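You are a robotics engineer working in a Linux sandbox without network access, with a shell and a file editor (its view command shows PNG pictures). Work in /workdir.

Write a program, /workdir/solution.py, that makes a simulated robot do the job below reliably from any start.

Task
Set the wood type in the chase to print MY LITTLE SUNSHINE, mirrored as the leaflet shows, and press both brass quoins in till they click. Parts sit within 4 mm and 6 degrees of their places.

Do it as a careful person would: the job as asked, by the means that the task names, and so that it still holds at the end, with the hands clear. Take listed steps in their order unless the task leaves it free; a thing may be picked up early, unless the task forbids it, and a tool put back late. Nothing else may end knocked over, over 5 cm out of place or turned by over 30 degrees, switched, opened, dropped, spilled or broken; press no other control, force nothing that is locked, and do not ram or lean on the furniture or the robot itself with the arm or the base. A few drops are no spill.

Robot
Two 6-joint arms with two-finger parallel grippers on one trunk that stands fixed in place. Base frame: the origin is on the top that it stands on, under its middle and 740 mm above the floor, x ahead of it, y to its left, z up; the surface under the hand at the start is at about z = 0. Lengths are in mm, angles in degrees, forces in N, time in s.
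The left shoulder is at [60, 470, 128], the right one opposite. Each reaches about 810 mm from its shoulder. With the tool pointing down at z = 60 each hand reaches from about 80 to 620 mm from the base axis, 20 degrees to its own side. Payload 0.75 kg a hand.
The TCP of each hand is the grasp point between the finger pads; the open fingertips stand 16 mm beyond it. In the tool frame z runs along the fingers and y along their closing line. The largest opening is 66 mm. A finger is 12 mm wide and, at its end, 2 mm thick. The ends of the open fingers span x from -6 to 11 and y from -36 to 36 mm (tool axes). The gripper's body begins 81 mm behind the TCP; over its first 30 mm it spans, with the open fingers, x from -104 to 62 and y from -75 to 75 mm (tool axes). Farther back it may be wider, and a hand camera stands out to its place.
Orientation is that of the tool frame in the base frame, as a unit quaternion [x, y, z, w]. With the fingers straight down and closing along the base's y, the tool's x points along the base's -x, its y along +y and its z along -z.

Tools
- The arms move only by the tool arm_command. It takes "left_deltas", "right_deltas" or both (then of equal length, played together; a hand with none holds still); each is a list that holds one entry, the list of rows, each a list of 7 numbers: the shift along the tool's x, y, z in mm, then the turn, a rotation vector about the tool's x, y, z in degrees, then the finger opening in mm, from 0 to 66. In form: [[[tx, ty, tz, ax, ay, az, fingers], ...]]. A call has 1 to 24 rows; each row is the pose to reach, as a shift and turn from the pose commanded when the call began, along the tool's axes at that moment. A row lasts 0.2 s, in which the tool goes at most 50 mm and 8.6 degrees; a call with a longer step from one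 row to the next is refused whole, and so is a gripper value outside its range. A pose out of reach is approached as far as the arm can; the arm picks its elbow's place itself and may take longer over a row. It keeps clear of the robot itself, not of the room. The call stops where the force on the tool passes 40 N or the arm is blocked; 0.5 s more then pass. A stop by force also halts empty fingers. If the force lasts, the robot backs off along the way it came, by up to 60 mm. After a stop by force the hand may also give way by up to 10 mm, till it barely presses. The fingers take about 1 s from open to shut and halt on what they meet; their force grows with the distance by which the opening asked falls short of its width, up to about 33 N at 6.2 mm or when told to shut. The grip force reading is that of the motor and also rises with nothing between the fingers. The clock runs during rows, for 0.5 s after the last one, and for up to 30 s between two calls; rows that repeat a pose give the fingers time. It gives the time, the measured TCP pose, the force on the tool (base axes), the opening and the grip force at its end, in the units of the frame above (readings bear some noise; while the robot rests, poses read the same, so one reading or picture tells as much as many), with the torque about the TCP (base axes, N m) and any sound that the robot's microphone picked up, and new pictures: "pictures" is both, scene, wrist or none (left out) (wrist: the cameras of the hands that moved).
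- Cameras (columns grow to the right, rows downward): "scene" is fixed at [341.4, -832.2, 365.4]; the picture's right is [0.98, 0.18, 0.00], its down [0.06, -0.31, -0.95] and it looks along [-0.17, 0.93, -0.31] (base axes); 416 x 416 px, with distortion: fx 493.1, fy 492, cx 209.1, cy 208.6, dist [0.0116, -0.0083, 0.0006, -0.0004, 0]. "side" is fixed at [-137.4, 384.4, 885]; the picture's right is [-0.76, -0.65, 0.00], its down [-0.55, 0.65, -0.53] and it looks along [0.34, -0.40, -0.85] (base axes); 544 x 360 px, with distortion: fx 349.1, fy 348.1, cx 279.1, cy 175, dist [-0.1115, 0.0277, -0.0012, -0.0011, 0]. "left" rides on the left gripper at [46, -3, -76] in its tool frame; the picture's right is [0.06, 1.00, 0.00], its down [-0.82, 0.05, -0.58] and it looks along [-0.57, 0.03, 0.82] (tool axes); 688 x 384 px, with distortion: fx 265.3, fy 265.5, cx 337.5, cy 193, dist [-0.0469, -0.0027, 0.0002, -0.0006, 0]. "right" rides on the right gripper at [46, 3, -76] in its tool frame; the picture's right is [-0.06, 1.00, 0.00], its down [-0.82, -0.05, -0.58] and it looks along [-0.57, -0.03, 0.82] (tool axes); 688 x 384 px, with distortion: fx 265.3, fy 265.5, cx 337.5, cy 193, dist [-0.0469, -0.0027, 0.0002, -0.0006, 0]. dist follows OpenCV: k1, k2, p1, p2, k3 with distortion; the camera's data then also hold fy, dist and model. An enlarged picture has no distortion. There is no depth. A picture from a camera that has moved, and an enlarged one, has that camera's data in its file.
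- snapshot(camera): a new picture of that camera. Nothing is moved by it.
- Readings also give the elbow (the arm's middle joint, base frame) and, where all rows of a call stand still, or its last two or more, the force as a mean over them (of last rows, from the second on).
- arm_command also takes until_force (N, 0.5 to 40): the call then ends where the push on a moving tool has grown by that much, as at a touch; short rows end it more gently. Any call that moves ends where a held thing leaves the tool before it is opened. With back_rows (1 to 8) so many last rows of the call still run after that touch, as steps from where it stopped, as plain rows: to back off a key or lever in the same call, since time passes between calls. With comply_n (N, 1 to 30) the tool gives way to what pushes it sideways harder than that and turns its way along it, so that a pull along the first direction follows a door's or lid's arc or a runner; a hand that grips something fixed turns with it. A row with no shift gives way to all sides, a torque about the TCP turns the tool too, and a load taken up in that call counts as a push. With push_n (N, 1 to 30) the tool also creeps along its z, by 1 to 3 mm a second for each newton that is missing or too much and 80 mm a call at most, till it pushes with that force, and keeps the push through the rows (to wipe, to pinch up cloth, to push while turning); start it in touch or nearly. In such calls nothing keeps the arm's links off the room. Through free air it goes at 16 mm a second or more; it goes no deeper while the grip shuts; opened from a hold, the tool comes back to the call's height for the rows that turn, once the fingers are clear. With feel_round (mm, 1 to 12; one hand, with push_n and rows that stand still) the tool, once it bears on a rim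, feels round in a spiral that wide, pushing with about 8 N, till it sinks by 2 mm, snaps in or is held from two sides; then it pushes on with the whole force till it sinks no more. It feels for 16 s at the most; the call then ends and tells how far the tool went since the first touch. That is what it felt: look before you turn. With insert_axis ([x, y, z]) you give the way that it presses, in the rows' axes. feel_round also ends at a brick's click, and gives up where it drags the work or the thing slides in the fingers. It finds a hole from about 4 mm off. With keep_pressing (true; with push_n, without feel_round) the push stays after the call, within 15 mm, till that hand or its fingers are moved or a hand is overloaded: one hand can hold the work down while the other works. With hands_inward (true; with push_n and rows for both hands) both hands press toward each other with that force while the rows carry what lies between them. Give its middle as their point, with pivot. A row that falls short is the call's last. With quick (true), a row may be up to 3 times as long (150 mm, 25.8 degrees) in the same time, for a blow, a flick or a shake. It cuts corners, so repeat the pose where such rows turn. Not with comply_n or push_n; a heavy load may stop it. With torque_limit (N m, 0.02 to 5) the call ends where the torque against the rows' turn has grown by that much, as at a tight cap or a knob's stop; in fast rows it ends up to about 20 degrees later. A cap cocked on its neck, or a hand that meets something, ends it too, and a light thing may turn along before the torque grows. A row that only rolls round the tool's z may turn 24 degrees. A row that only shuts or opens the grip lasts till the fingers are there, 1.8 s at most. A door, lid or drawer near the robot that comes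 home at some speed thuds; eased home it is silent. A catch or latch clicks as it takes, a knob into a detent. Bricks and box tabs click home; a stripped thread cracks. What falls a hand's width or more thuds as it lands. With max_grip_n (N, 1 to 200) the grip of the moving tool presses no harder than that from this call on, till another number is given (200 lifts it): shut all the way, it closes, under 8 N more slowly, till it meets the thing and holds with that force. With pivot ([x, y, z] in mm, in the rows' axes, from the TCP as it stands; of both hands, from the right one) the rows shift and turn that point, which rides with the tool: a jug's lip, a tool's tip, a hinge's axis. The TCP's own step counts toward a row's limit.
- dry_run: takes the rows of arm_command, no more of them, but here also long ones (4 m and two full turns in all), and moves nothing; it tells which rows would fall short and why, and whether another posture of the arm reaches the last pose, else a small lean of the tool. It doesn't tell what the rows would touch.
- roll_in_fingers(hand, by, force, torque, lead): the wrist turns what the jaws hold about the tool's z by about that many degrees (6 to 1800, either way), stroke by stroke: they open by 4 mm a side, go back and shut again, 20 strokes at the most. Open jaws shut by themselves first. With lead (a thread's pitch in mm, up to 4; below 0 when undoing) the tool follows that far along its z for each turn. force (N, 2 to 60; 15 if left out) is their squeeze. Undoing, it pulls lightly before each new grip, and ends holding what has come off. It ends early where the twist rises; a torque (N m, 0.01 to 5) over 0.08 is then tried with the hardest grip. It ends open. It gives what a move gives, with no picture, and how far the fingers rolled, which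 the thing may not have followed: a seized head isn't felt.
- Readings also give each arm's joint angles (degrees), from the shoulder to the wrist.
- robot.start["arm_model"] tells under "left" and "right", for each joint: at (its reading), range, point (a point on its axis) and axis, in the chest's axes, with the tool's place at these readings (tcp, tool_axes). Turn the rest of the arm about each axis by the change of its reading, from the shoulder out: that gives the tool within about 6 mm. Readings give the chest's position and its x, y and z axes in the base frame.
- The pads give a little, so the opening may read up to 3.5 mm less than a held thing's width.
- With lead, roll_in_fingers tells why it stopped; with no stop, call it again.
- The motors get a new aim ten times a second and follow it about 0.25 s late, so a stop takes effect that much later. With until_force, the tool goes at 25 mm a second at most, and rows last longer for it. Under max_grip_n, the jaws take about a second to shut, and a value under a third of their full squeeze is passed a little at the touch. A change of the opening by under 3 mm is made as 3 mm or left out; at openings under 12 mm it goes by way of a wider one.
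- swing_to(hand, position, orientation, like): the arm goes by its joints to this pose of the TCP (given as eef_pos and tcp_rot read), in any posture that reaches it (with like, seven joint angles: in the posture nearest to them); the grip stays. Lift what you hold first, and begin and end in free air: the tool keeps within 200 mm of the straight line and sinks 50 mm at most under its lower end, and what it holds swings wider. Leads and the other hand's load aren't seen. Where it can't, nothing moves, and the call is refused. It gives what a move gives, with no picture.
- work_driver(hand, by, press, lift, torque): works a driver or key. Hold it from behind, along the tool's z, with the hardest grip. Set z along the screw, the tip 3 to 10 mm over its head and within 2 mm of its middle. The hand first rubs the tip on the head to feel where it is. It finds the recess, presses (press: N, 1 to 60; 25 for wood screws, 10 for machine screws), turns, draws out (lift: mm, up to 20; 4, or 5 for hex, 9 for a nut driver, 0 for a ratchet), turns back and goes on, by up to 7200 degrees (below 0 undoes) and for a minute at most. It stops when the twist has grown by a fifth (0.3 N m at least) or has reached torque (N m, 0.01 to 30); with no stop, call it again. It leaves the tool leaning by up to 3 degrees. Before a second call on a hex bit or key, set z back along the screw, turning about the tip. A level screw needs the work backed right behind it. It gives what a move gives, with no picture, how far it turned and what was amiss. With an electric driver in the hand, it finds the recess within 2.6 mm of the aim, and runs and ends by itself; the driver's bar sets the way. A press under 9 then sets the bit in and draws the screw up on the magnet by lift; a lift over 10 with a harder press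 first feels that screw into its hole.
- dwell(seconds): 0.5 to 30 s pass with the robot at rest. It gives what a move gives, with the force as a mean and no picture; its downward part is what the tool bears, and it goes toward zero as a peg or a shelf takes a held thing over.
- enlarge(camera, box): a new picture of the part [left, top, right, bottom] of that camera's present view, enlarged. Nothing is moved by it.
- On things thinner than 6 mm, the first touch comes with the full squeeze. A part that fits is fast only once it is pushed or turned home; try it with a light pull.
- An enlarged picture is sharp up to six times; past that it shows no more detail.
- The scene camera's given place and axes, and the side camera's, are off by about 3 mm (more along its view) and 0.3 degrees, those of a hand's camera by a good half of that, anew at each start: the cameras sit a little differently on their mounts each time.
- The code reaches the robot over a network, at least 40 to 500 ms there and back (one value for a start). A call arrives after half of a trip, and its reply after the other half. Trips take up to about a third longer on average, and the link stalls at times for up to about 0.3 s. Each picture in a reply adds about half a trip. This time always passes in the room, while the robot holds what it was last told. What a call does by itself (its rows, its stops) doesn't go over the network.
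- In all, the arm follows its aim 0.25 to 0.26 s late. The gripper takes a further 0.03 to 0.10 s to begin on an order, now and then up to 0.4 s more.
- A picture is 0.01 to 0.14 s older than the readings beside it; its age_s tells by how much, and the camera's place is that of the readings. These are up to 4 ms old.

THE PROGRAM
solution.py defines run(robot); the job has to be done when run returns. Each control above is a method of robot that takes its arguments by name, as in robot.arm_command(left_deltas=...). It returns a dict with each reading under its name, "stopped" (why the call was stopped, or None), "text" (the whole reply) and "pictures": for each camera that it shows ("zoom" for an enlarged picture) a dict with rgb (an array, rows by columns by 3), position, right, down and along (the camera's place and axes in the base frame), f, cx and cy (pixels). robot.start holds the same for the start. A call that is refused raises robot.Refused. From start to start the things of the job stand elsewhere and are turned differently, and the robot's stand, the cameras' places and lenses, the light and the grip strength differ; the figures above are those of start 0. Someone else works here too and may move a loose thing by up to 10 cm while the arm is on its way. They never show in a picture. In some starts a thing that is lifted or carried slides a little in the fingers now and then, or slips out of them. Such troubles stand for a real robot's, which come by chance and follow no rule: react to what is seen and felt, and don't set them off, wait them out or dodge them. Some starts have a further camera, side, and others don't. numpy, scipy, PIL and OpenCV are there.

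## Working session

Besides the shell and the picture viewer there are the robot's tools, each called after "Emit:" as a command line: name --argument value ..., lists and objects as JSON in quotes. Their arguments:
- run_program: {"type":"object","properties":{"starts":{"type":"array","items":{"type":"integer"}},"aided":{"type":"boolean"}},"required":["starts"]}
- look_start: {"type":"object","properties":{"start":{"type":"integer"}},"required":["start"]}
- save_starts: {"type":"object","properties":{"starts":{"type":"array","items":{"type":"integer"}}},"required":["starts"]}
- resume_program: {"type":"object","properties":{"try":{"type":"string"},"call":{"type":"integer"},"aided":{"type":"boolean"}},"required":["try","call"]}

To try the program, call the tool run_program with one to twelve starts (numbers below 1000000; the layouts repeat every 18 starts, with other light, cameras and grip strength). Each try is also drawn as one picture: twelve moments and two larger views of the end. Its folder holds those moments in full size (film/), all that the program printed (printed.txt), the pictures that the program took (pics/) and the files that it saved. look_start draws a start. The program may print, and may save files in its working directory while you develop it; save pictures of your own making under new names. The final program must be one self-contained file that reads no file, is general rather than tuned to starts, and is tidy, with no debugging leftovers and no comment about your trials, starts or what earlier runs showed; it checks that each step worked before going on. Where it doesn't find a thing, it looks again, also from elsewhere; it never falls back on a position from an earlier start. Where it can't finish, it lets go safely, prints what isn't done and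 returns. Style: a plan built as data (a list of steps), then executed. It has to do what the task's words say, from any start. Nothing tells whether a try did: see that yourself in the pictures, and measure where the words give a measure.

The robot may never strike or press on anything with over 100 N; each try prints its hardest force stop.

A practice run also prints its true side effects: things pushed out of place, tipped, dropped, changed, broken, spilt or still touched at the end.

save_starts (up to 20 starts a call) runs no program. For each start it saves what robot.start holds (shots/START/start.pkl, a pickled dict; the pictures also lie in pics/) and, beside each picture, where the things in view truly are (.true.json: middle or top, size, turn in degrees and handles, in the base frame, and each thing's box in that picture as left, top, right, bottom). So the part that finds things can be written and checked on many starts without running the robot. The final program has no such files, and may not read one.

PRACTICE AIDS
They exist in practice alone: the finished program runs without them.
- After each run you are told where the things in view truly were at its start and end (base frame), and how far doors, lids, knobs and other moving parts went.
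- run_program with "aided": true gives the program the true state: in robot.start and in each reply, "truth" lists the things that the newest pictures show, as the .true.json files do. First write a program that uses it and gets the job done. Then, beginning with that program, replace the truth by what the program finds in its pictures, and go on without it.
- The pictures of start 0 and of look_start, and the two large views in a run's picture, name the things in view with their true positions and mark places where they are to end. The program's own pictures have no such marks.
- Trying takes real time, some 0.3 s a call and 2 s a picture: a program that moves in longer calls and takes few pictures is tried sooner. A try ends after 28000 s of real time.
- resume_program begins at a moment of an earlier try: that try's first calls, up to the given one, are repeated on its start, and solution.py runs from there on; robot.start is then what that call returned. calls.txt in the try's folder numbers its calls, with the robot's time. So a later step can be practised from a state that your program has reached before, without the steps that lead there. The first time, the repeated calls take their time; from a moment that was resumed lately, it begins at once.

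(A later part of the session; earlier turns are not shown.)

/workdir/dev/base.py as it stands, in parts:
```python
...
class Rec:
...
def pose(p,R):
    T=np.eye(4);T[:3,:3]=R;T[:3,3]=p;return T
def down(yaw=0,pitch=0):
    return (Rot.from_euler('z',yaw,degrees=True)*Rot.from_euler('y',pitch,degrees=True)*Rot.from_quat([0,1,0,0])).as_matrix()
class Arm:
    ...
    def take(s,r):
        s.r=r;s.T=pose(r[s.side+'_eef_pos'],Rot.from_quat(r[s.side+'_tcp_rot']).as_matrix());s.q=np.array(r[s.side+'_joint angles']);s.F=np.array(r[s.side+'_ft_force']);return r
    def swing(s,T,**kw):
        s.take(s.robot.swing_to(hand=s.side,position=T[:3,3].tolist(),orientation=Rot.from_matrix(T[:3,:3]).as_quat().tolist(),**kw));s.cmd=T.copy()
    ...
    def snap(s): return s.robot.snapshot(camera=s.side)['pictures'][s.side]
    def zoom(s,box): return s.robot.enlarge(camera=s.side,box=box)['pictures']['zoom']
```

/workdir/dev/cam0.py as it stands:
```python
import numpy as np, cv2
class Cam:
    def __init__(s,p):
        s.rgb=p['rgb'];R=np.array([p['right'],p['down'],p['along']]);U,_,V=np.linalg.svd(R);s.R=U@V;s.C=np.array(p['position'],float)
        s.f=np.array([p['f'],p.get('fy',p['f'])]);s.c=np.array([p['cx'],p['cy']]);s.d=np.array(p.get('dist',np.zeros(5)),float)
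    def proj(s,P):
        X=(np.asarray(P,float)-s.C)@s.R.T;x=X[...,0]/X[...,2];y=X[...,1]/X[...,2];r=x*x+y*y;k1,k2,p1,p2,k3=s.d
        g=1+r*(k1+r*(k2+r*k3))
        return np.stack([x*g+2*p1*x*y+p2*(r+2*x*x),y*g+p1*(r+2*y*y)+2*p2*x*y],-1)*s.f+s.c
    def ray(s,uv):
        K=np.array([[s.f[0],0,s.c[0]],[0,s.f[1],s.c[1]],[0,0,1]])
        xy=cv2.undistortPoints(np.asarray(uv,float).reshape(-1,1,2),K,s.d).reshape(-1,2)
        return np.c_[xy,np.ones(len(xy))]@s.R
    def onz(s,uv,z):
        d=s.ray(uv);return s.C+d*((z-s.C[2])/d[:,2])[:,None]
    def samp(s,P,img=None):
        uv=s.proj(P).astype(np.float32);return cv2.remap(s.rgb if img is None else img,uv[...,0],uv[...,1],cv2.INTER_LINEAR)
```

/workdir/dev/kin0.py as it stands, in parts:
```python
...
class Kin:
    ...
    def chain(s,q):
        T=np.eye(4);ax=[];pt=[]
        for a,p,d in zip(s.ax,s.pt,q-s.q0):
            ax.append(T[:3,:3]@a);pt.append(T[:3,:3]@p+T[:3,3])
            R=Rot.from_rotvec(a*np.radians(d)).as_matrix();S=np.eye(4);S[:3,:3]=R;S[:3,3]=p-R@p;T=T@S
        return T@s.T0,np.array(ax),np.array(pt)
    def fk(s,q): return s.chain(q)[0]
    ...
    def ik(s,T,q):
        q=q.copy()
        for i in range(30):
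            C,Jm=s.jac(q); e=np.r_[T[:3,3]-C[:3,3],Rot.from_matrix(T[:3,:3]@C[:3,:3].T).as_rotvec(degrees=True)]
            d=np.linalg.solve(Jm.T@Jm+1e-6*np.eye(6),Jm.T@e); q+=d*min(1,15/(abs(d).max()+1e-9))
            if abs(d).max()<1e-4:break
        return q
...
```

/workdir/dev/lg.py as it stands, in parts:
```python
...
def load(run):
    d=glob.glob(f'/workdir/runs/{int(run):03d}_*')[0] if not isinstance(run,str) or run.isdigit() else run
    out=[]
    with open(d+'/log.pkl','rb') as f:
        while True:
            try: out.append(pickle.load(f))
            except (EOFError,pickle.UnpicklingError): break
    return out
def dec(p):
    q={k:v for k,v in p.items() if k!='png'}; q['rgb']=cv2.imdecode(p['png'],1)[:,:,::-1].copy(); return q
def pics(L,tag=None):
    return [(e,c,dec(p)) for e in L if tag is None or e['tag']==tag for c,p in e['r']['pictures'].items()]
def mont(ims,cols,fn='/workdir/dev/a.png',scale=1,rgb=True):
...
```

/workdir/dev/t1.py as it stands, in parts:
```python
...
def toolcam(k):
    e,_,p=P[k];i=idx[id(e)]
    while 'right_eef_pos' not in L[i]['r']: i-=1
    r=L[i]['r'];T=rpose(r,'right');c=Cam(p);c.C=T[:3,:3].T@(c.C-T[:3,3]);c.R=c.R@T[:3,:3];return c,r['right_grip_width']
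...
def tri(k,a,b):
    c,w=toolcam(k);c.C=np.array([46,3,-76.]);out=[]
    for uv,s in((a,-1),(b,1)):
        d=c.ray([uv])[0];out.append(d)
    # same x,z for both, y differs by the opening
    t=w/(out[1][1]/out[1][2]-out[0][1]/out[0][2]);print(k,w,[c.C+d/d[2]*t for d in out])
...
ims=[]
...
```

View /workdir/dev/a.png

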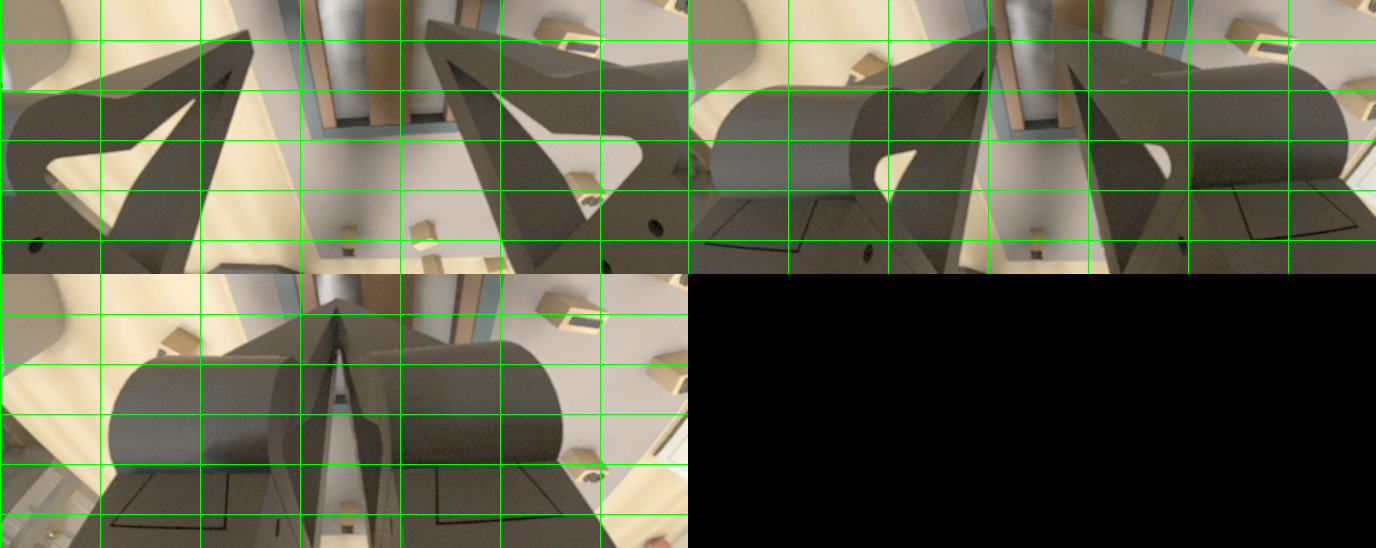

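```bash
cd /workdir/dev; cat >> t1.py <<'E'
print('---')
tri(2,(186,384),(508,384));tri(2,(115,208),(556,183));tri(5,(213,199),(480,180));tri(5,(270,384),(428,384))
for k,uv in((2,(50,204)),(2,(650,172)),(5,(100,196)),(5,(560,177)),(8,(200,192)),(8,(480,180))):
    c,w=toolcam(k);d=c.ray([uv])[0];print(d/d[2])
E
python3 t1.py | sed -n '/---/,$p'
cat > vis0.py <<'E'
import numpy as np, cv2
from scipy.spatial.transform import Rotation as Rot
from cam0 import Cam
def unit(v): return v/np.linalg.norm(v,axis=-1,keepdims=True)
def expm(x):
    T=np.eye(4);T[:3,:3]=Rot.from_rotvec(x[3:],degrees=True).as_matrix();T[:3,3]=x[:3];return T
def app(T,P): return P@T[:3,:3].T+T[:3,3]
def flat(x,y,z,yaw): return expm([x,y,z,0,0,yaw])
RT={1:np.array([[-0.0596,0.9982,0],[-0.8163,-0.0490,-0.5756],[-0.5746,-0.034,0.8177]]),-1:np.array([[0.0596,0.9982,0],[-0.8163,0.0490,-0.5756],[-0.5746,0.034,0.8177]])}
def hidden(cam,P,w,cy,m=0.02):
    d=((P-cam.C)@cam.R.T)@RT[int(np.sign(cy))];a=d[...,0]/d[...,2];b=d[...,1]/d[...,2];out=np.zeros(a.shape,bool)
    for s in(-1,1):
        u=s*b;V=[((x-46)/(z+76),(w/2+dy-s*cy)/(z+76)) for x,dy,z in((-5,0,-42),(-2,0,16),(8.3,0,16),(8.3,2,16),(17,14,-25))]
        def side(p,q): n=np.hypot(q[0]-p[0],q[1]-p[1]);return ((q[0]-p[0])*(u-p[1])-(q[1]-p[1])*(a-p[0]))/n>-m
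        inner=side(V[0],V[1]);out|=inner&((side(V[1],V[2])&side(V[2],V[3])&side(V[3],V[4]))|(a<-0.68+m))
    return out|(d[...,2]<1)
def logs(cam,s=0.8): return np.log(cv2.GaussianBlur(cam.rgb.astype(np.float32),(0,0),s)+6)
def inside(cam,uv,m=3): return (uv[...,0]>m)&(uv[...,1]>m)&(uv[...,0]<cam.rgb.shape[1]-1-m)&(uv[...,1]<cam.rgb.shape[0]-1-m)
ZT=17
def chase_coarse(cam,hid=None):
    F=logs(cam);red=F[...,0]-F[...,1]
    xs=np.arange(60,460,2.);ys=np.arange(-280,280,2.)
    G=np.stack(np.meshgrid(xs,ys,[ZT],indexing='ij'),-1)[:,:,0]
    ok=inside(cam,cam.proj(G))&((G-cam.C)@cam.R[2]>10)
    if hid: ok&=~hid(G)
    M=cam.samp(G,red);M=np.where(ok,np.clip(M-np.median(M[ok]),-0.3,0.3),0).astype(np.float32)
    best=(-9,)
    g=np.stack(np.meshgrid(np.arange(-90,91,2.),np.arange(-140,141,2.),indexing='ij'),-1)
    for yaw in range(-20,21,2):
        c,s=np.cos(np.radians(yaw)),np.sin(np.radians(yaw));X=abs(g[...,0]*c+g[...,1]*s);Y=-g[...,0]*s+g[...,1]*c
        t=np.zeros(X.shape,np.float32);t[(X<54)&(abs(Y)<110)]=-1;t[(X<44)&(abs(Y)<100)]=.7;t[(abs(X-24)<11.3)&(Y>-100)&(Y<60)]=-.3
        R=cv2.filter2D(M,-1,t,borderType=cv2.BORDER_CONSTANT);i,j=np.unravel_index(R.argmax(),R.shape)
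        if R[i,j]>best[0]: best=(R[i,j],xs[i],ys[j],yaw)
    return best
CW=11.35;DEPTH=8.2;ENDS=(57.2,64.2)
def chase_edges(eye,fine):
    """points, tangents, normals, expected change of (red, lum) along the normal"""
    out=[]
    def add(ax,at,lo,hi,n,red,wall=0):
        t=np.arange(lo+2,hi-1.9,3.);P=np.zeros((len(t),3));P[:,ax]=at;P[:,1-ax]=t;N=np.zeros(3);N[ax]=n
        seen=wall>0 and (eye[ax]-at)*n>0
        k=(red,0)
        if seen and not fine: P[:,2]=-wall
        if seen and fine:
            if (eye[ax]-at)*n/eye[2]*wall<1.0: return
            k=(0,-1)
        for p in P: out.append((p,np.eye(3)[1-ax],N,k))
    for s in(-1,1):
        add(0,53.75*s,-110,110,s,1,9);add(1,110*s,-54,54,s,1,9);add(0,44*s,-100,100,s,-1)
        end=ENDS[0] if s>0 else ENDS[1]
        add(0,s*(24-CW),-100,end,s,-1,DEPTH);add(0,s*(24+CW),-100,end,-s,-1,DEPTH);add(1,end,s*24-CW,s*24+CW,-1,-1,DEPTH)
        add(1,-100,s*40-4,s*40+4,1,1)
    add(1,100,-44,44,1,-1);add(1,-100,-12,12,1,1)
    return [np.array(a) for a in zip(*out)]
def search(cam,F,P,Tn,N,score,reach):
    uv=cam.proj(P);t=unit(cam.proj(P+Tn*.5)-uv);n=np.stack([-t[:,1],t[:,0]],-1);dn=((cam.proj(P+N*.5)-uv)*n).sum(1)*2
    n*=np.sign(dn)[:,None];sc=cam.f[0]/((P-cam.C)@cam.R[2])
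    r=np.maximum(reach*sc,2.5);k=np.linspace(-1,1,41)
    S=uv[:,None,None]+(r[:,None]*k)[:,:,None,None]*n[:,None,None]+(np.linspace(-1,1,5)[None,None,:,None]*(sc[:,None]*t)[:,None,None])
    S=S.astype(np.float32).reshape(len(P),-1,2);V=cv2.remap(F,S[...,0],S[...,1],cv2.INTER_LINEAR,borderMode=cv2.BORDER_REPLICATE).reshape(len(P),41,5,3).mean(2)
    G=score(np.gradient(V,axis=1))/(r/20)[:,None]
    i=np.clip((G*(1-.3*k*k)).argmax(1),1,39);a=np.arange(len(P));g0,g1,g2=G[a,i-1],G[a,i],G[a,i+1]
    d=np.clip((g0-g2)/(2*(g0-2*g1+g2)-1e-9),-1,1)
    return uv+n*((i+d-20)/20*r)[:,None],n,g1*((i>1)&(i<39)),sc
def fit_chase(cam,T,hid=None,reaches=(8,6,4,2.5,1.5,1.2)):
    F=logs(cam);T0=T.copy();x=np.zeros(6)
    for reach in reaches:
        fine=reach<2
        P,Tn,N,K=chase_edges(app(np.linalg.inv(T),cam.C),fine);W=app(T,P);ok=inside(cam,cam.proj(W))&((W-cam.C)@cam.R[2]>20)
        if hid: ok&=~hid(W)
        P,Tn,N,K,W=P[ok],Tn[ok],N[ok],K[ok],W[ok]
        if len(P)<20: return None
        m,n,g,sc=search(cam,F,W,Tn@T[:3,:3].T,N@T[:3,:3].T,lambda D:K[:,:1]*(D[...,0]-D[...,1])+K[:,1:]*D.mean(-1)*.4,reach)
        w0=np.clip(g/0.04,0,1)**2
        res=lambda x:((cam.proj(app(T0@expm(x),P))-m)*n).sum(1)
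        sig=np.maximum(reach*sc*.15,.4)
        for it in range(5):
            r=res(x);Jm=np.stack([(res(x+e*.01)-r)/.01 for e in np.eye(6)],1);w=w0/(1+(r/sig/1.5)**2)/sig**2
            pr=np.diag(1/np.array([30,30,15,4,4,6.])**2);H=Jm.T@(Jm*w[:,None])+pr
            x=x-np.linalg.solve(H,Jm.T@(w*r)+pr@x)
        T=T0@expm(x)
    r=res(x);good=(abs(r)<1)&(w0>.3)
    return dict(T=T,H=H,n=len(P),good=good.mean(),rms=np.sqrt((r[good]**2).mean()),P=P,m=m,nn=n,w=w0*good,r=r,N=N,K=K,sc=sc)
E
cat > t2.py <<'E'
from lg import *;from vis0 import *;from kin0 import *
import sys
out={};ims=[]
for run in ('005_start7','005_start10','005_start4'):
    L=load('/workdir/runs/'+run);D=[]
    for e,c,p in pics(L,'fixed'):
        cam=Cam(p)
        if e['name']=='snapshot' and c=='side': b=chase_coarse(cam);T0=flat(b[1],b[2],ZT,b[3])
        if c=='zoom':
            f=fit_chase(cam,T0);print(run,b,f['T'][:3,3],Rot.from_matrix(f['T'][:3,:3]).as_rotvec(degrees=True),f['good'],f['rms'])
            if cam.C[2]>650: Tside=f['T']
    for i,e in enumerate(L):
        if e['tag'] in('left','right') and e['name']=='snapshot':
            s=e['tag'];cam=Cam(dec(e['r']['pictures'][s]));cy=3 if s=='right' else -3
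            hid=lambda P:hidden(cam,P,66,cy)
            b=chase_coarse(cam,hid);f=fit_chase(cam,flat(b[1],b[2],ZT,b[3]),hid)
            if f is None: continue
            f.update(side=s,r0=L[i-1]['r'],cam=cam,prev=L[i-4]['r'] if i>8 else None,kw=L[i-2]['kw']);D.append(f)
            if i%60<3 and len(ims)<6:
                im=cam.rgb.copy()
                for m,w in zip(cam.proj(app(f['T'],f['P'])),f['w']): cv2.circle(im,tuple(int(v) for v in m.round()),1,(0,255,0) if w>0 else (255,0,0),-1)
                ims.append(im)
    print([(f['n'],round(f['good'],2)) for f in D])
    out[run]=dict(start=L[0]['r'],D=D,Tside=Tside)
pickle.dump(out,open('cal.pkl','wb'));mont(ims,2)
E
python3 t2.py 2>&1 | sed 's/np.float64//g;s/np.float32//g'
```

```text
---
2 66.0 [array([-13.55, -31.46, -56.17]), array([-18.28,  34.54, -56.17])]
2 66.0 [array([ 23.48, -32.75, -45.05]), array([ 24.13,  33.25, -45.05])]
5 22.6 [array([ 33.19,  -8.51, -57.74]), array([ 33.77,  14.09, -57.74])]
5 22.6 [array([  3.27,  -9.16, -61.62]), array([  1.56,  13.44, -61.62])]
[-0.68 -1.51  1.  ]
[-0.67  1.45  1.  ]
[-0.65 -1.19  1.  ]
[-0.67  0.99  1.  ]
[-0.66 -0.68  1.  ]
[-0.67  0.61  1.  ]
005_start7 ((463.74518), (250.0), (2.0), 0) [249.56   0.8   19.6 ] [-0.06 -0.21 -0.04] 0.995 0.33229623014334825
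005_start7 ((463.74518), (250.0), (2.0), 0) [251.93  -0.13  18.09] [-0.14  0.15  0.09] 0.8956692913385826 0.3276163574839167
[(264, (1.0)), (509, (0.94)), (370, (0.94)), (479, (0.93)), (541, (0.97)), (344, (0.99)), (284, (0.95)), (218, (1.0)), (536, (0.98)), (569, (0.92)), (541, (0.9)), (562, (0.95)), (383, (0.98)), (276, (0.93)), (435, (0.96)), (353, (0.93)), (435, (0.98)), (104, (0.97)), (460, (0.96)), (418, (0.96)), (328, (1.0)), (544, (0.95)), (391, (0.95)), (241, (1.0)), (560, (0.91)), (509, (0.97)), (496, (0.98)), (420, (0.95)), (464, (0.99)), (409, (0.94)), (494, (0.87)), (393, (0.99)), (362, (0.98)), (528, (0.95)), (492, (0.94)), (447, (0.98)), (270, (0.92)), (355, (0.86)), (503, (0.93)), (434, (0.94)), (459, (0.93)), (308, (0.9)), (470, (0.99)), (564, (0.81)), (299, (0.93)), (370, (0.88)), (266, (0.96)), (459, (0.94)), (517, (0.91)), (513, (0.93)), (457, (0.91)), (614, (0.93)), (286, (0.9)), (470, (0.92)), (454, (0.89)), (575, (0.93)), (288, (0.98)), (453, (0.88)), (395, (0.85)), (293, (0.92)), (193, (1.0)), (437, (0.91)), (568, (0.91)), (555, (0.93)), (547, (0.87)), (614, (0.92)), (614, (0.94)), (353, (0.95)), (519, (0.88)), (471, (0.93)), (349, (0.88)), (358, (0.82))]
005_start10 ((483.91333), (248.0), (4.0), 0) [247.07   2.75  17.59] [ 0.13 -0.28  0.15] 0.9967051070840197 0.3660492642455316
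005_start10 ((483.91333), (248.0), (4.0), 0) [249.99  -0.74  21.85] [-0.06  0.12 -0.2 ] 0.9408502772643254 0.31239217818229437
[(506, (0.97)), (497, (0.92)), (557, (0.96)), (540, (0.98)), (330, (1.0)), (497, (0.97)), (548, (0.97)), (541, (0.97)), (506, (0.95)), (434, (0.92)), (560, (0.97)), (406, (0.94)), (603, (0.96)), (431, (0.94)), (560, (0.97)), (397, (0.96)), (459, (0.98)), (454, (0.98)), (360, (0.91)), (437, (0.96)), (432, (1.0)), (448, (0.99)), (421, (0.9)), (475, (0.99)), (614, (0.96)), (356, (0.97)), (127, (1.0)), (379, (0.97)), (546, (0.97)), (199, (0.99)), (408, (0.98)), (430, (0.99)), (531, (0.93)), (334, (0.92)), (490, (0.98)), (371, (0.97)), (614, (0.92)), (541, (0.96)), (449, (0.95)), (492, (0.97)), (471, (1.0)), (562, (0.98)), (541, (0.93)), (518, (0.91)), (471, (0.93)), (614, (0.97)), (564, (0.94)), (510, (0.96)), (510, (0.96)), (245, (0.99)), (504, (0.96)), (486, (0.96)), (374, (0.96)), (331, (0.99)), (219, (0.98)), (539, (0.94)), (470, (0.94)), (491, (0.96)), (416, (1.0)), (592, (0.94)), (475, (0.97)), (404, (0.96)), (502, (0.99)), (372, (0.99)), (413, (0.94)), (508, (0.94)), (409, (0.93)), (469, (0.95)), (506, (0.97)), (479, (0.94)), (598, (0.95)), (421, (0.96))]
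005_start4 ((438.3608), (300.0), (-48.0), -2) [299.84 -50.53  20.53] [-0.06 -0.43 -0.04] 1.0 0.32216896312045046
005_start4 ((438.3608), (300.0), (-48.0), -2) [300.55 -53.69  20.48] [-0.19  0.07  0.16] 0.9283387622149837 0.29847178832231164
[(578, (0.83)), (426, (0.92)), (475, (0.93)), (595, (0.83)), (614, (0.84)), (515, (0.96)), (414, (0.98)), (429, (0.93)), (277, (0.84)), (541, (0.94)), (228, (0.93)), (400, (0.99)), (531, (0.95)), (427, (0.92)), (546, (0.94)), (459, (0.93)), (504, (0.89)), (203, (0.93)), (238, (0.95)), (614, (0.8)), (614, (0.95)), (614, (0.87)), (541, (0.95)), (502, (0.9)), (423, (0.97)), (588, (0.93)), (448, (0.97)), (189, (0.95)), (505, (0.92)), (506, (0.95)), (394, (0.94)), (471, (0.92)), (506, (0.93)), (347, (0.92)), (422, (0.88)), (549, (0.85)), (473, (0.85)), (482, (0.98)), (525, (0.9)), (561, (0.93)), (528, (0.97)), (534, (0.97)), (309, (0.92)), (540, (0.96)), (480, (0.97)), (463, (0.98)), (583, (0.97)), (541, (0.98)), (435, (0.97)), (526, (0.94)), (503, (0.98)), (565, (0.97)), (563, (0.96)), (366, (0.96)), (551, (0.96)), (614, (0.97)), (593, (0.96)), (459, (0.88)), (541, (0.97)), (487, (0.94)), (475, (0.99)), (441, (0.95)), (535, (0.97)), (388, (0.99)), (323, (1.0)), (601, (0.93)), (483, (0.91)), (550, (0.98)), (488, (0.98)), (447, (0.97)), (487, (0.94)), (514, (0.97))]
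```

View /workdir/dev/a.png

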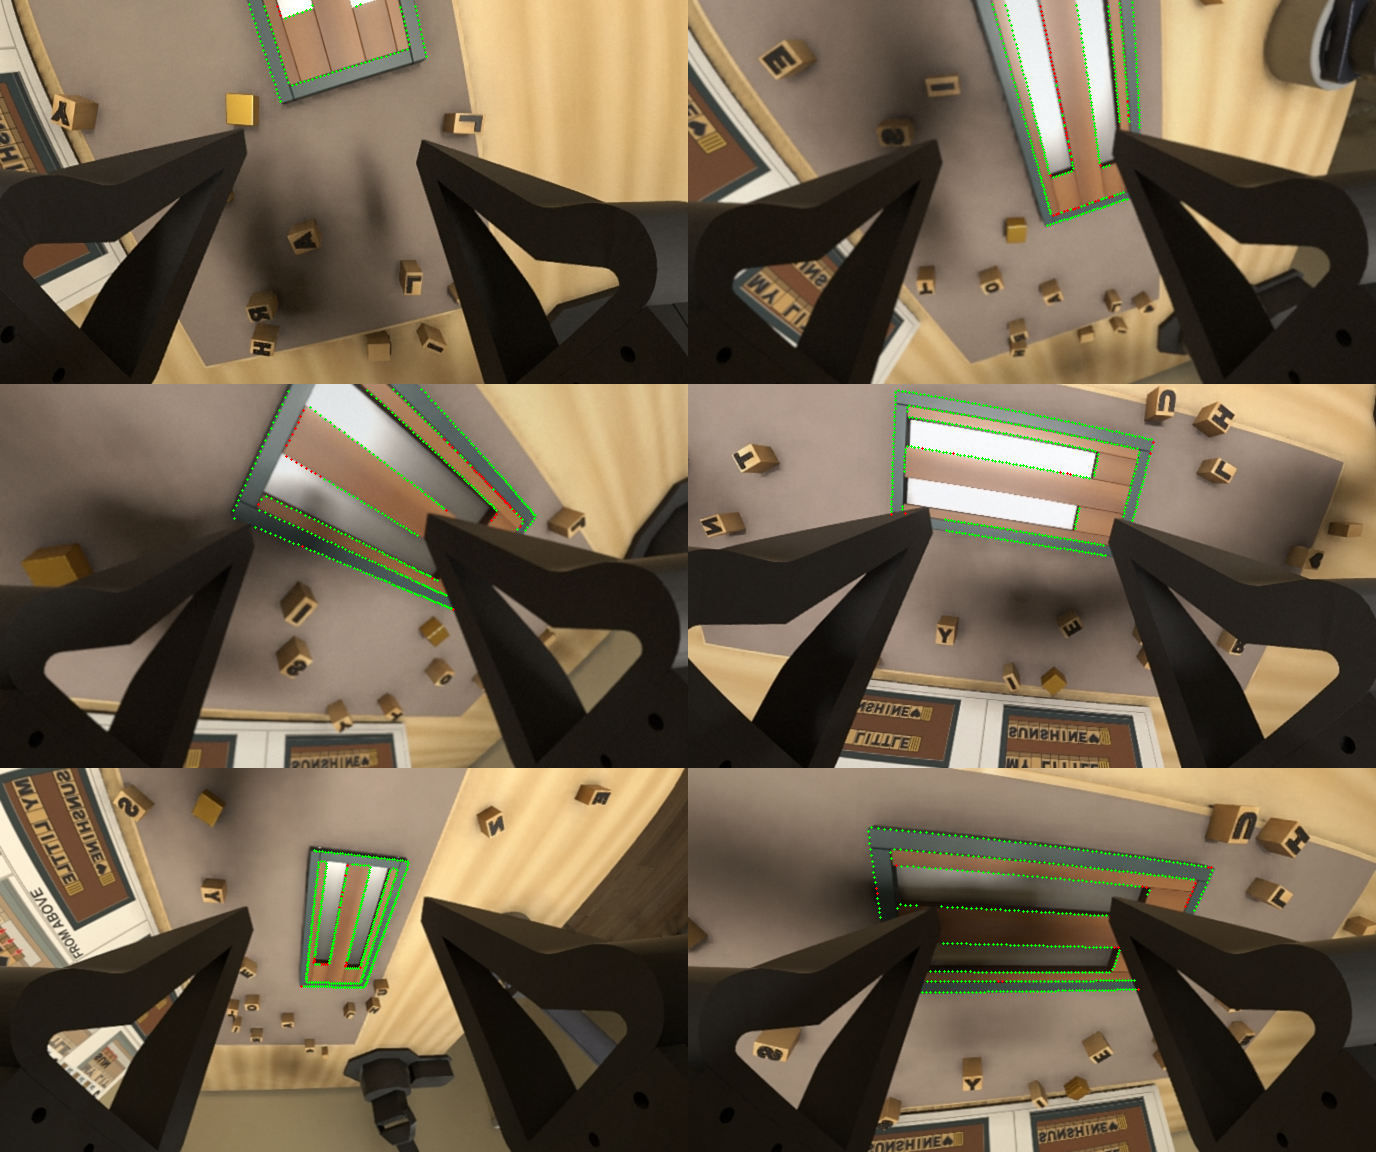

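```bash
cd /workdir/dev; cat > t3.py <<'E'
from lg import *;from vis0 import *;from kin0 import *;from plot import *
from scipy.optimize import least_squares
C=pickle.load(open('cal.pkl','rb'))
def logm(T): return np.r_[T[:3,3],Rot.from_matrix(T[:3,:3]).as_rotvec(degrees=True)]
TR={'005_start7':flat(250,0,17,0),'005_start10':flat(250,0,17,0),'005_start4':flat(300,-50,17,0)}
ims=[];DATA={}
for run,d in C.items():
  for s in('left','right'):
    K=Kin(d['start'],s);cy=3 if s=='right' else -3
    M=np.eye(4);M[:3,:3]=Rot.from_matrix(RT[np.sign(cy)].T).as_matrix();M[:3,3]=[46,cy,-76]
    rows=[]
    for f in d['D']:
        if f['side']!=s or f['n']<300: continue
        c=f['cam'];Tc=np.eye(4);Tc[:3,:3]=c.R.T;Tc[:3,3]=c.C
        Tr=Tc@np.linalg.inv(M);q=K.ik(Tr,np.array(f['r0'][s+'_joint angles'])[J])
        Tt=TR[run]@np.linalg.inv(f['T'])@Tr;qt=K.ik(Tt,q)
        qc=K.ik(np.block([[Rot.from_quat(f['kw']['orientation']).as_matrix(),np.array(f['kw']['position'])[:,None]],[np.array([[0,0,0,1]])]]),q)
        rows.append((q,qt,Tr,Tt,qc,f))
    DATA[run,s]=(K,rows)
    E=np.array([logm(np.linalg.inv(r[2])@r[3]) for r in rows]);print(run,s,'tool err mean',E.mean(0),'sd',E.std(0))
    dq=np.array([r[1]-r[0] for r in rows]);print('   dq mean',dq.mean(0),'sd',dq.std(0))
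def grav(K,q):
    T,ax,pt=K.chain(q);g=np.array([0,0,-1.])
    ms=[(1,(pt[1]+pt[2])/2,.8),(2,(pt[2]+pt[4])/2,.7),(4,app(T,np.array([0,0,-110.])),.9)]
    tau=np.zeros(6)
    for j,p,m in ms:
        for i in range(6 if j==4 else j+1+(j==2)): tau[i]+=ax[i]@np.cross(p-pt[i],g*m)*.00981
    return tau
for model in ('tool','joint','joint+tool','joint+tool+sag','joint+tool+sag+lash','joint+tool+sag+gain','joint+tool+sag+geo','joint+tool+sag+geo+gain+lash'):
  print(model)
  for (run,s),(K,rows) in DATA.items():
    G=[grav(K,r[0]) for r in rows]
    def res(x):
        o=[]
        K2=K
        if 'geo' in model:
            import copy;K2=copy.copy(K);K2.ax=unit(K.ax+x[36:54].reshape(6,3)*.01745);K2.pt=K.pt+x[54:72].reshape(6,3)
        for r,g in zip(rows,G):
            q=r[0].copy()
            if 'joint' in model:q=q+x[:6]
            if 'sag' in model:q=q+x[18:24]*g
            if 'lash' in model:q=q+x[24:30]*np.sign(r[4]-r[0])
            if 'gain' in model:q=q+x[30:36]*(r[0]-K.q0)/57
            T=expm(x[12:18]*[1,1,1,.1,.1,.1])@K2.fk(q)
            if 'tool' in model:T=T@expm(x[6:12])
            o.append(logm(np.linalg.inv(T@expm([46,0,-76,0,0,0]))@r[3]@expm([46,0,-76,0,0,0]))*[1,1,1,4,4,4])
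        return np.r_[np.ravel(o),x*.15]
    n=72 if 'geo' in model else 36
    x=least_squares(res,np.zeros(n),loss='soft_l1',max_nfev=8).x;e=res(x)[:-n].reshape(-1,6)/[1,1,1,4,4,4]
    print('  ',run[4:],s,'sd',e.std(0),*(['q',x[:6],'t',x[6:12],'sag',x[18:24]] if model=='joint+tool+sag' else []),*([x[24:30]] if model.endswith('sag+lash') else []),*([x[30:36]] if model.endswith('sag+gain') else []))
E
python3 t3.py
```

```text
005_start7 left tool err mean [-1.21  4.11  4.02 -1.16 -0.32  3.02] sd [3.58 3.4  2.07 1.75 1.65 0.57]
   dq mean [ 0.4   0.25  0.4  -2.4   0.18 -2.53] sd [0.51 0.66 1.31 0.79 0.94 0.65]
005_start7 right tool err mean [ 0.72 -0.13 -1.11 -1.41  0.69  2.99] sd [2.49 3.32 2.14 1.78 1.95 0.76]
   dq mean [-1.18 -0.83  1.42  3.14 -0.9   0.98] sd [0.86 0.79 1.19 1.09 0.95 0.93]
005_start10 left tool err mean [-4.    1.68  6.32 -0.48 -0.31 -2.11] sd [2.29 1.64 0.93 1.01 0.69 0.28]
   dq mean [ 0.46  0.23  0.97 -0.88 -2.02  2.53] sd [0.73 1.   1.71 0.73 0.91 0.99]
005_start10 right tool err mean [ 0.87  2.93 -0.7  -0.97 -0.28 -2.19] sd [2.11 2.92 1.12 1.08 1.44 0.6 ]
   dq mean [-0.28 -0.68  0.94  1.8  -1.22 -3.04] sd [0.61 0.82 1.44 0.88 1.09 0.83]
005_start4 left tool err mean [-2.63 -2.31  2.99 -1.7  -0.87  1.65] sd [3.89 2.74 3.12 1.71 1.43 0.7 ]
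   dq mean [ 1.63  0.29 -0.11 -3.12 -1.24  0.86] sd [0.55 0.88 1.61 0.66 1.4  0.59]
005_start4 right tool err mean [-1.95  2.71  0.93 -1.97  0.17  1.85] sd [1.38 2.56 1.3  1.   1.76 0.69]
   dq mean [-1.04 -0.18  0.54  2.88 -0.89  0.22] sd [0.46 0.62 1.08 0.53 0.81 0.44]
tool
   start7 left sd [2.62 3.12 3.51 0.65 0.87 0.39]
   start7 right sd [2.69 3.79 3.39 0.97 0.93 0.54]
   start10 left sd [2.98 2.22 1.57 0.48 0.6  0.21]
   start10 right sd [1.43 3.4  2.55 0.69 0.64 0.49]
   start4 left sd [3.32 3.67 4.04 0.85 0.8  0.59]
   start4 right sd [2.31 2.75 2.43 0.65 0.65 0.52]
joint
   start7 left sd [2.69 2.28 2.38 0.6  0.58 0.15]
   start7 right sd [2.64 4.17 1.97 0.89 0.57 0.28]
   start10 left sd [2.64 2.92 1.04 0.45 0.58 0.13]
   start10 right sd [1.45 3.12 1.34 0.63 0.34 0.26]
   start4 left sd [1.85 2.88 1.74 0.6  0.45 0.24]
   start4 right sd [1.94 2.78 1.3  0.47 0.39 0.14]
joint+tool
   start7 left sd [2.49 2.05 2.28 0.59 0.58 0.13]
   start7 right sd [2.7  4.11 1.96 0.88 0.58 0.28]
   start10 left sd [2.67 2.64 1.06 0.44 0.57 0.18]
   start10 right sd [1.3  3.08 1.31 0.63 0.33 0.26]
   start4 left sd [1.63 2.62 1.62 0.56 0.41 0.23]
   start4 right sd [1.62 2.73 1.67 0.46 0.37 0.15]
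joint+tool+sag
   start7 left sd [3.09 2.64 2.28 1.12 0.78 0.34] q [ 0.38  0.18  0.06 -1.19  0.03 -0.92] t [-0.06  0.13  0.03 -0.11 -0.12  0.92] sag [-0.   -0.03  0.22  0.12  0.   -0.  ]
   start7 right sd [2.71 4.13 1.95 0.87 0.58 0.28] q [-0.67 -0.6   0.56  2.82 -0.18  0.97] t [-0.26 -0.25 -0.94 -0.06  0.04  0.97] sag [ 0.   -0.   -0.01  0.02  0.2  -0.02]
   start10 left sd [2.7  2.45 1.01 0.43 0.58 0.17] q [ 0.58  0.5  -0.08 -0.87 -1.56  1.36] t [-1.87  1.19  1.07 -0.03  0.1  -1.35] sag [ 0.   -0.04  0.15  0.04  0.03  0.  ]
   start10 right sd [1.33 3.1  1.28 0.63 0.31 0.25] q [-0.43 -0.2  -0.02  1.88 -0.34 -1.57] t [ 0.03  1.03  0.64  0.14 -0.21 -1.57] sag [ 0.    0.02 -0.09  0.77  0.43  0.  ]
   start4 left sd [1.73 2.72 1.61 0.52 0.38 0.24] q [ 1.65  0.79  0.35 -3.44 -0.52  0.37] t [-1.17 -1.26  2.38 -0.32 -0.21 -0.37] sag [ 0.   -0.03 -0.48 -0.2   2.29  0.  ]
   start4 right sd [1.6  2.74 1.62 0.46 0.37 0.14] q [-1.06 -0.21 -0.13  2.88 -0.44  0.1 ] t [-2.23  1.4  -0.04  0.15 -0.22  0.09] sag [-0.    0.03  0.07  0.53  0.53 -0.  ]
joint+tool+sag+lash
   start7 left sd [2.89 2.8  2.19 1.11 0.78 0.4 ] [-0.18 -0.17 -0.07 -0.11  0.04  0.14]
   start7 right sd [2.83 4.21 1.81 0.85 0.54 0.29] [-0.01  0.08  0.02  0.27  0.09 -0.03]
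   start10 left sd [2.67 3.35 1.43 0.7  0.58 0.3 ] [ 0.05 -0.13  0.11  0.04 -0.07 -0.07]
   start10 right sd [1.3  3.13 1.26 0.63 0.31 0.25] [-0.03 -0.03  0.01 -0.02 -0.   -0.04]
   start4 left sd [1.78 2.61 1.33 0.51 0.38 0.22] [ 0.06 -0.14 -0.01  0.11  0.04  0.06]
   start4 right sd [1.67 2.44 1.4  0.48 0.35 0.14] [ 0.03 -0.03  0.04 -0.02 -0.02  0.01]
joint+tool+sag+gain
   start7 left sd [2.99 2.56 2.11 1.09 0.8  0.35] [ 0.03 -0.21  0.13 -0.16  0.01  0.01]
   start7 right sd [2.68 3.99 1.82 0.88 0.54 0.28] [-0.67  0.6  -0.47  0.42  0.44 -0.09]
   start10 left sd [2.64 3.23 1.07 0.58 0.54 0.31] [-0.25 -0.33  0.18 -0.11  0.57 -0.24]
   start10 right sd [1.32 3.1  1.25 0.63 0.31 0.25] [-0.03 -0.01 -0.13 -0.43 -0.17  0.  ]
   start4 left sd [1.61 2.64 1.37 0.51 0.35 0.23] [ 0.05 -2.98  0.18 -1.78  0.18  0.01]
   start4 right sd [1.6  2.74 1.58 0.46 0.37 0.15] [ 0.02 -0.04 -0.28 -0.31 -0.34  0.01]
joint+tool+sag+geo
   start7 left sd [2.78 2.39 2.3  0.92 0.76 0.3 ]
   start7 right sd [2.57 3.2  1.85 0.7  0.6  0.26]
   start10 left sd [2.55 2.14 1.03 0.4  0.56 0.14]
   start10 right sd [1.37 2.97 1.21 0.6  0.31 0.25]
   start4 left sd [1.78 2.95 1.66 0.67 0.38 0.23]
   start4 right sd [1.67 2.55 1.19 0.47 0.36 0.14]
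joint+tool+sag+geo+gain+lash
   start7 left sd [2.54 2.49 2.11 0.9  0.76 0.38]
   start7 right sd [2.64 3.6  1.86 0.75 0.56 0.31]
   start10 left sd [2.68 2.98 1.1  0.56 0.55 0.42]
   start10 right sd [1.33 3.05 1.21 0.59 0.31 0.25]
   start4 left sd [1.99 2.91 1.52 0.77 0.4  0.26]
   start4 right sd [1.64 2.49 1.18 0.47 0.36 0.15]
```

```bash
cd /workdir/dev; cat > t4.py <<'E'
from lg import *;from vis0 import *;from kin0 import *
C=pickle.load(open('cal.pkl','rb'))
def eid(P,N,K):
    ax=int(abs(N[1])>.5);at=round(abs(P[0]) if ax==0 else P[1],1)
    if ax==1 and abs(at)==110: at=110
    return (ax,at,'lum' if K[1] else 'red',int(K[0]) if at==-100 else 0)
ids={}
for d in C.values():
    for f in d['D']:
        f['id']=np.array([ids.setdefault(eid(*a),len(ids)) for a in zip(f['P'],f['N'],f['K'])])
n=len(ids);A=np.zeros((3*n+3,3*n+3));b=np.zeros(3*n+3);cnt=np.zeros(n)
for d in C.values():
    for f in d['D']:
        cam=f['cam'];T=f['T'];P=f['P']
        res=lambda x,Q:((cam.proj(app(T@expm(x),Q))-f['m'])*f['nn']).sum(1)
        z=np.zeros(6);r=res(z,P);Jp=np.stack([(res(e*.01,P)-r)/.01 for e in np.eye(6)],1)
        Jg=np.zeros((len(P),3*n+3));a=np.arange(len(P))
        Jg[a,f['id']]=(res(z,P+f['N']*.01)-r)/.01;Jg[a,n+f['id']]=(res(z,P+[0,0,.01])-r)/.01;Jg[a,2*n+f['id']]=1
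        uv=f['m']-cam.c;Jg[:,-3]=(uv*f['nn']).sum(1)*.01;Jg[:,-2:]=f['nn']
        w=np.sqrt(f['w']);Jp*=w[:,None];Jg*=w[:,None];r=r*w
        S=np.linalg.solve(Jp.T@Jp+np.eye(6)*1e-4,Jp.T@np.c_[Jg,r]);R=np.c_[Jg,r]-Jp@S
        A+=R[:,:-1].T@R[:,:-1];b+=R[:,:-1].T@R[:,-1];cnt+=np.bincount(f['id'],f['w'],n)
x=-np.linalg.solve(A+np.diag(np.r_[np.ones(n)*3,np.ones(n)*1,np.ones(n)*10,1,1,1]),b)
for k,i in sorted(ids.items()): print(k,int(cnt[i]),'dn %.2f dz %.2f px %.2f'%(x[i],x[n+i],x[2*n+i]))
print(x[-3:])
E
python3 t4.py | sed 's/np.float64//g'
```

```text
(0, (12.6), 'lum', 0) 5341 dn -0.45 dz -1.85 px -0.12
(0, (12.6), 'red', 0) 10060 dn -0.59 dz 0.02 px 0.43
(0, (35.4), 'lum', 0) 9603 dn -0.89 dz -1.85 px 0.43
(0, (35.4), 'red', 0) 5745 dn -1.07 dz 0.02 px 1.07
(0, (44.0), 'red', 0) 22168 dn 0.41 dz -0.17 px -0.05
(0, (53.8), 'lum', 0) 3840 dn 0.25 dz -1.15 px -0.85
(0, (53.8), 'red', 0) 17892 dn 0.99 dz -0.47 px -1.24
(1, (-100.0), 'red', 1) 1517 dn 0.09 dz 1.00 px 0.12
(1, (57.2), 'lum', 0) 447 dn 0.12 dz 0.06 px 0.36
(1, (57.2), 'red', 0) 447 dn -0.16 dz 1.46 px 0.27
(1, (64.2), 'lum', 0) 505 dn 0.06 dz -0.33 px 0.17
(1, (64.2), 'red', 0) 460 dn -0.13 dz 1.29 px 0.20
(1, (100.0), 'red', 0) 4498 dn -0.21 dz 0.93 px 0.04
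(1, 110, 'lum', 0) 3508 dn -0.64 dz 0.24 px -0.38
(1, 110, 'red', 0) 6583 dn -0.45 dz 0.80 px -0.44
[ 3.04 -0.37  3.55]
```

```bash
cd /workdir/dev; python3 -c "
from lg import *;from vis0 import *
ims=[]
for run in ('005_start7','005_start10','005_start4'):
    L=load('/workdir/runs/'+run);c=Cam(pics(L,'fixed')[0][2])
    xs=np.arange(560,60,-1.);ys=np.arange(430,-430,-1.)
    G=np.stack(np.meshgrid(xs,ys,[28.],indexing='ij'),-1)[:,:,0];im=c.samp(G)
    for y in range(-400,401,100): cv2.putText(im,str(y),(430-y-15,12),0,.4,(255,0,0));cv2.line(im,(430-y,14),(430-y,24),(255,0,0))
    for x in range(100,551,100): cv2.putText(im,str(x),(12,560-x+4),0,.4,(255,0,0));cv2.line(im,(0,560-x),(10,560-x),(255,0,0))
    ims.append(im)
mont(ims[:2],2)
"
```

```text
(no output)
```

View /workdir/dev/a.png

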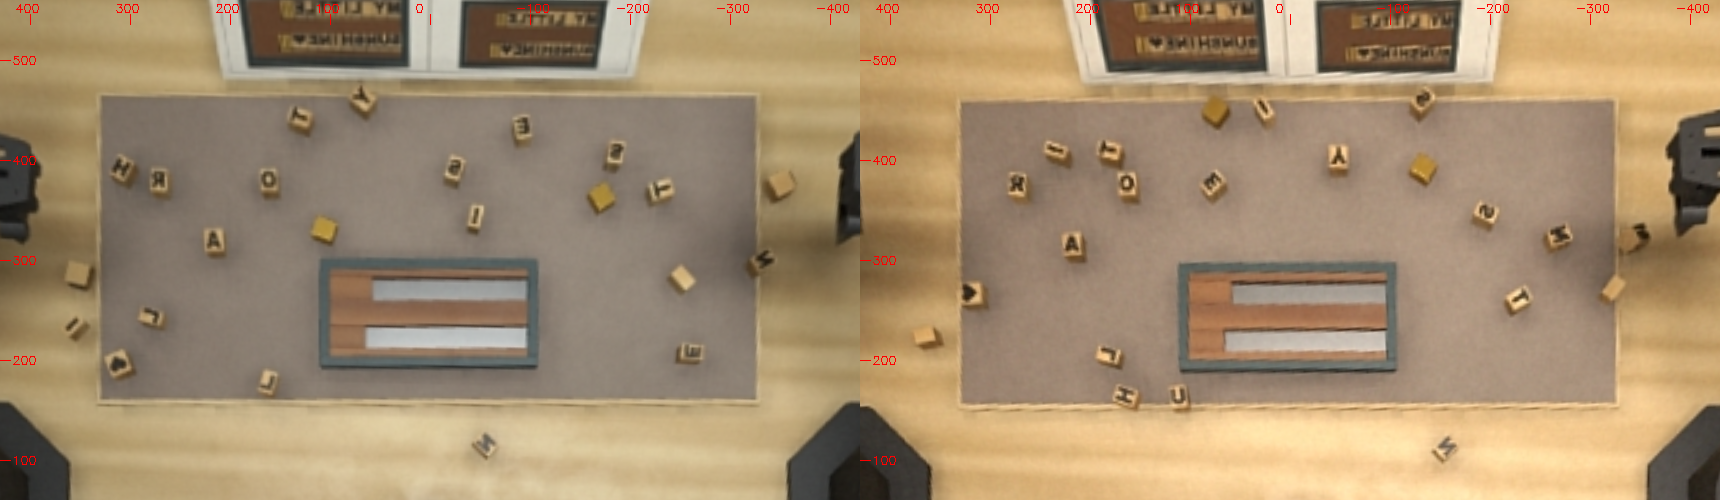

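```bash
cd /workdir; cat > dev/e3.py <<'E'
def run(robot):
    robot=Rec(robot)
    rng=np.random.default_rng(1)
    A={'left':Arm(robot,'left'),'right':Arm(robot,'right')}
    K={s:Kin(robot.start,s) for s in A}
    home={'left':pose([250,360,250],down()),'right':pose([250,-360,250],down())}
    for s in A: A[s].swing(home[s])
    parts=[(t['name'].split()[1],t['centre'][0],t['centre'][1],t['tilt']) for t in robot.snapshot(camera='side')['truth']]
    if abs(parts[0][1]-382)<2: parts+=[('e',207,-260,0),('heart',196,311,0),('o',378,161,0),('r',378,271,0),('a',318,216,0),('q',330,106,90),('q',363,-170,90)]
    else: parts+=[('heart',266,318,0),('o',374,162,0),('r',374,272,0),('a',315,216,0),('q',449,75,90),('q',391,-132,90)]
    def go(a,T):
        q=K[a.side].ik(T,a.q[J])
        body=app(T,np.array([[x,y,z] for x in(-104,62) for y in(-75,75) for z in (-81,-130)]))
        if (body[:,0]-body[:,2]*.5).max()>470 or body[:,0].min()<50 or body[:,2].min()<60: return False
        if np.linalg.norm(body[:,:2]-[60,470*np.sign(T[1,3])],axis=1).min()<100: return False
        if np.linalg.norm(K[a.side].fk(q)[:3,3]-T[:3,3])>1 or q[2]<15 or abs(q[5])>165 or abs(q[3])>80 or q[4]>120 or q[4]<15: return False
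        a.swing(T,like=[q[0],q[1],0,*q[2:]]);a.take(robot.dwell(seconds=0.5));return True
    for s in A:
        a=A[s]
        for name,x,y,tilt in sorted(parts,key=lambda p:p[2]):
            if (y>0)!=(s=='left'): continue
            n=0;y0=rng.uniform(0,60)
            for yaw in ([y0-30,y0+60,y0-120,y0+150,0,45,-45]):
                if n>=(4 if tilt else 2): break
                Rm=down(yaw,0 if tilt or n else 15);P=np.array([x,y,20.])
                T=pose(P-Rm@np.array([-35 if tilt else -20,0,75]),Rm)
                if T[2,3]<75: T[2,3]=75
                robot.tag=f'{name},{x},{y},{tilt}'
                if not go(a,T): continue
                n+=1;p=a.snap();uv=Cam(p).proj(P);a.zoom([int(uv[0]-70),int(uv[1]-50),int(uv[0]+70),int(uv[1]+50)])
        robot.tag='chase'
        for k in range(16):
            T=pose([250+rng.choice([-24,24])+rng.uniform(-8,8),rng.uniform(-70,60),rng.uniform(62,90)],Rot.from_rotvec(rng.normal(0,5,3),degrees=True).as_matrix()@down(rng.choice([-90,90,0])))
            if go(a,T): a.snap();a.zoom([170,5,510,195])
        a.swing(home[s])
def app(T,P): return P@T[:3,:3].T+T[:3,3]
E
cat dev/base.py dev/kin0.py dev/cam0.py dev/e3.py > solution.py
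```

```text
(no output)
```

Emit:
run_program --starts '[7,10]' --aided true

```text
start 7: the program ran to its end; ended at 270 s after 329 calls; force stops 0; side effects: none; picture: runs/006_start7/film.png
truly, at the start (base frame, mm): letter m type block middle [382.0, -358.0, 10.0], turned -62.0 degrees; letter y type block middle [462.0, 66.0, 19.0], turned -39.0 degrees; blank spacing block middle [283.0, -255.0, 17.0], turned -49.0 degrees; letter l type block middle [178.0, 161.0, 19.0], turned -108.0 degrees; letter i type block middle [237.0, 359.0, 12.0], turned 45.0 degrees; letter t type block middle [371.0, -233.0, 19.0], turned 17.0 degrees; letter t type block middle [443.0, 129.0, 19.0], turned -20.0 degrees; letter l type block middle [244.0, 278.0, 19.0], turned -16.0 degrees; letter e type block middle [433.0, -94.0, 19.0], turned -80.0 degrees; letter s type block middle [392.0, -26.0, 19.0], turned -108.0 degrees; letter u type block middle [290.0, 356.0, 8.0], turned -4.0 degrees; letter n type block middle [118.0, -58.0, 12.0], turned 137.0 degrees; letter s type block middle [408.0, -187.0, 19.0], turned 79.0 degrees; letter h type block middle [392.0, 307.0, 19.0], turned 63.0 degrees; letter i type block middle [344.0, -47.0, 19.0], turned 78.0 degrees; letter n type block middle [300.0, -335.0, 19.0], turned -149.0 degrees
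truly, at the end (base frame, mm): letter m type block middle [382.0, -358.0, 10.0], turned -62.0 degrees; letter y type block middle [462.0, 66.0, 19.0], turned -39.0 degrees; blank spacing block middle [283.0, -255.0, 17.0], turned -49.0 degrees; letter l type block middle [178.0, 161.0, 19.0], turned -108.0 degrees; letter i type block middle [237.0, 359.0, 12.0], turned 45.0 degrees; letter t type block middle [371.0, -233.0, 19.0], turned 17.0 degrees; letter t type block middle [443.0, 129.0, 19.0], turned -20.0 degrees; letter l type block middle [244.0, 278.0, 19.0], turned -16.0 degrees; letter e type block middle [433.0, -94.0, 19.0], turned -80.0 degrees; letter s type block middle [392.0, -26.0, 19.0], turned -108.0 degrees; letter u type block middle [290.0, 356.0, 8.0], turned -4.0 degrees; letter n type block middle [118.0, -58.0, 12.0], turned 137.0 degrees; letter s type block middle [408.0, -187.0, 19.0], turned 79.0 degrees; letter h type block middle [392.0, 307.0, 19.0], turned 63.0 degrees; letter i type block middle [344.0, -47.0, 19.0], turned 78.0 degrees; letter n type block middle [300.0, -335.0, 19.0], turned -149.0 degrees

start 10: the program ran to its end; ended at 316 s after 309 calls; force stops 0; side effects: none; picture: runs/006_start10/film.png
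truly, at the start (base frame, mm): letter m type block middle [330.0, -352.0, 15.0], turned -153.0 degrees; letter y type block middle [407.0, -52.0, 19.0], turned 90.0 degrees; blank spacing block middle [276.0, -328.0, 17.0], turned 52.0 degrees; letter l type block middle [231.0, 368.0, 11.0], turned 13.0 degrees; letter i type block middle [414.0, 231.0, 19.0], turned 162.0 degrees; letter t type block middle [265.0, -233.0, 19.0], turned -149.0 degrees; letter t type block middle [414.0, 178.0, 19.0], turned -14.0 degrees; letter l type block middle [209.0, 179.0, 19.0], turned -15.0 degrees; letter e type block middle [381.0, 74.0, 19.0], turned 43.0 degrees; letter s type block middle [351.0, -200.0, 19.0], turned -25.0 degrees; letter u type block middle [167.0, 109.0, 19.0], turned -82.0 degrees; letter n type block middle [328.0, -273.0, 19.0], turned -160.0 degrees; letter s type block middle [464.0, -137.0, 19.0], turned -135.0 degrees; letter h type block middle [168.0, 162.0, 19.0], turned -19.0 degrees; letter i type block middle [456.0, 23.0, 19.0], turned -58.0 degrees; letter n type block middle [118.0, -160.0, 12.0], turned 42.0 degrees
truly, at the end (base frame, mm): letter m type block middle [382.0, -394.0, 12.0], turned -121.0 degrees; letter y type block middle [407.0, -52.0, 19.0], turned 90.0 degrees; blank spacing block middle [276.0, -328.0, 17.0], turned 52.0 degrees; letter l type block middle [231.0, 368.0, 11.0], turned 13.0 degrees; letter i type block middle [414.0, 231.0, 19.0], turned 162.0 degrees; letter t type block middle [265.0, -233.0, 19.0], turned -149.0 degrees; letter t type block middle [414.0, 178.0, 19.0], turned -14.0 degrees; letter l type block middle [209.0, 179.0, 19.0], turned -15.0 degrees; letter e type block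 middle [381.0, 74.0, 19.0], turned 43.0 degrees; letter s type block middle [351.0, -200.0, 19.0], turned -25.0 degrees; letter u type block middle [167.0, 109.0, 19.0], turned -82.0 degrees; letter n type block middle [328.0, -273.0, 19.0], turned -160.0 degrees; letter s type block middle [464.0, -137.0, 19.0], turned -135.0 degrees; letter h type block middle [168.0, 162.0, 19.0], turned -19.0 degrees; letter i type block middle [456.0, 23.0, 19.0], turned -58.0 degrees; letter n type block middle [118.0, -160.0, 12.0], turned 42.0 degrees
```

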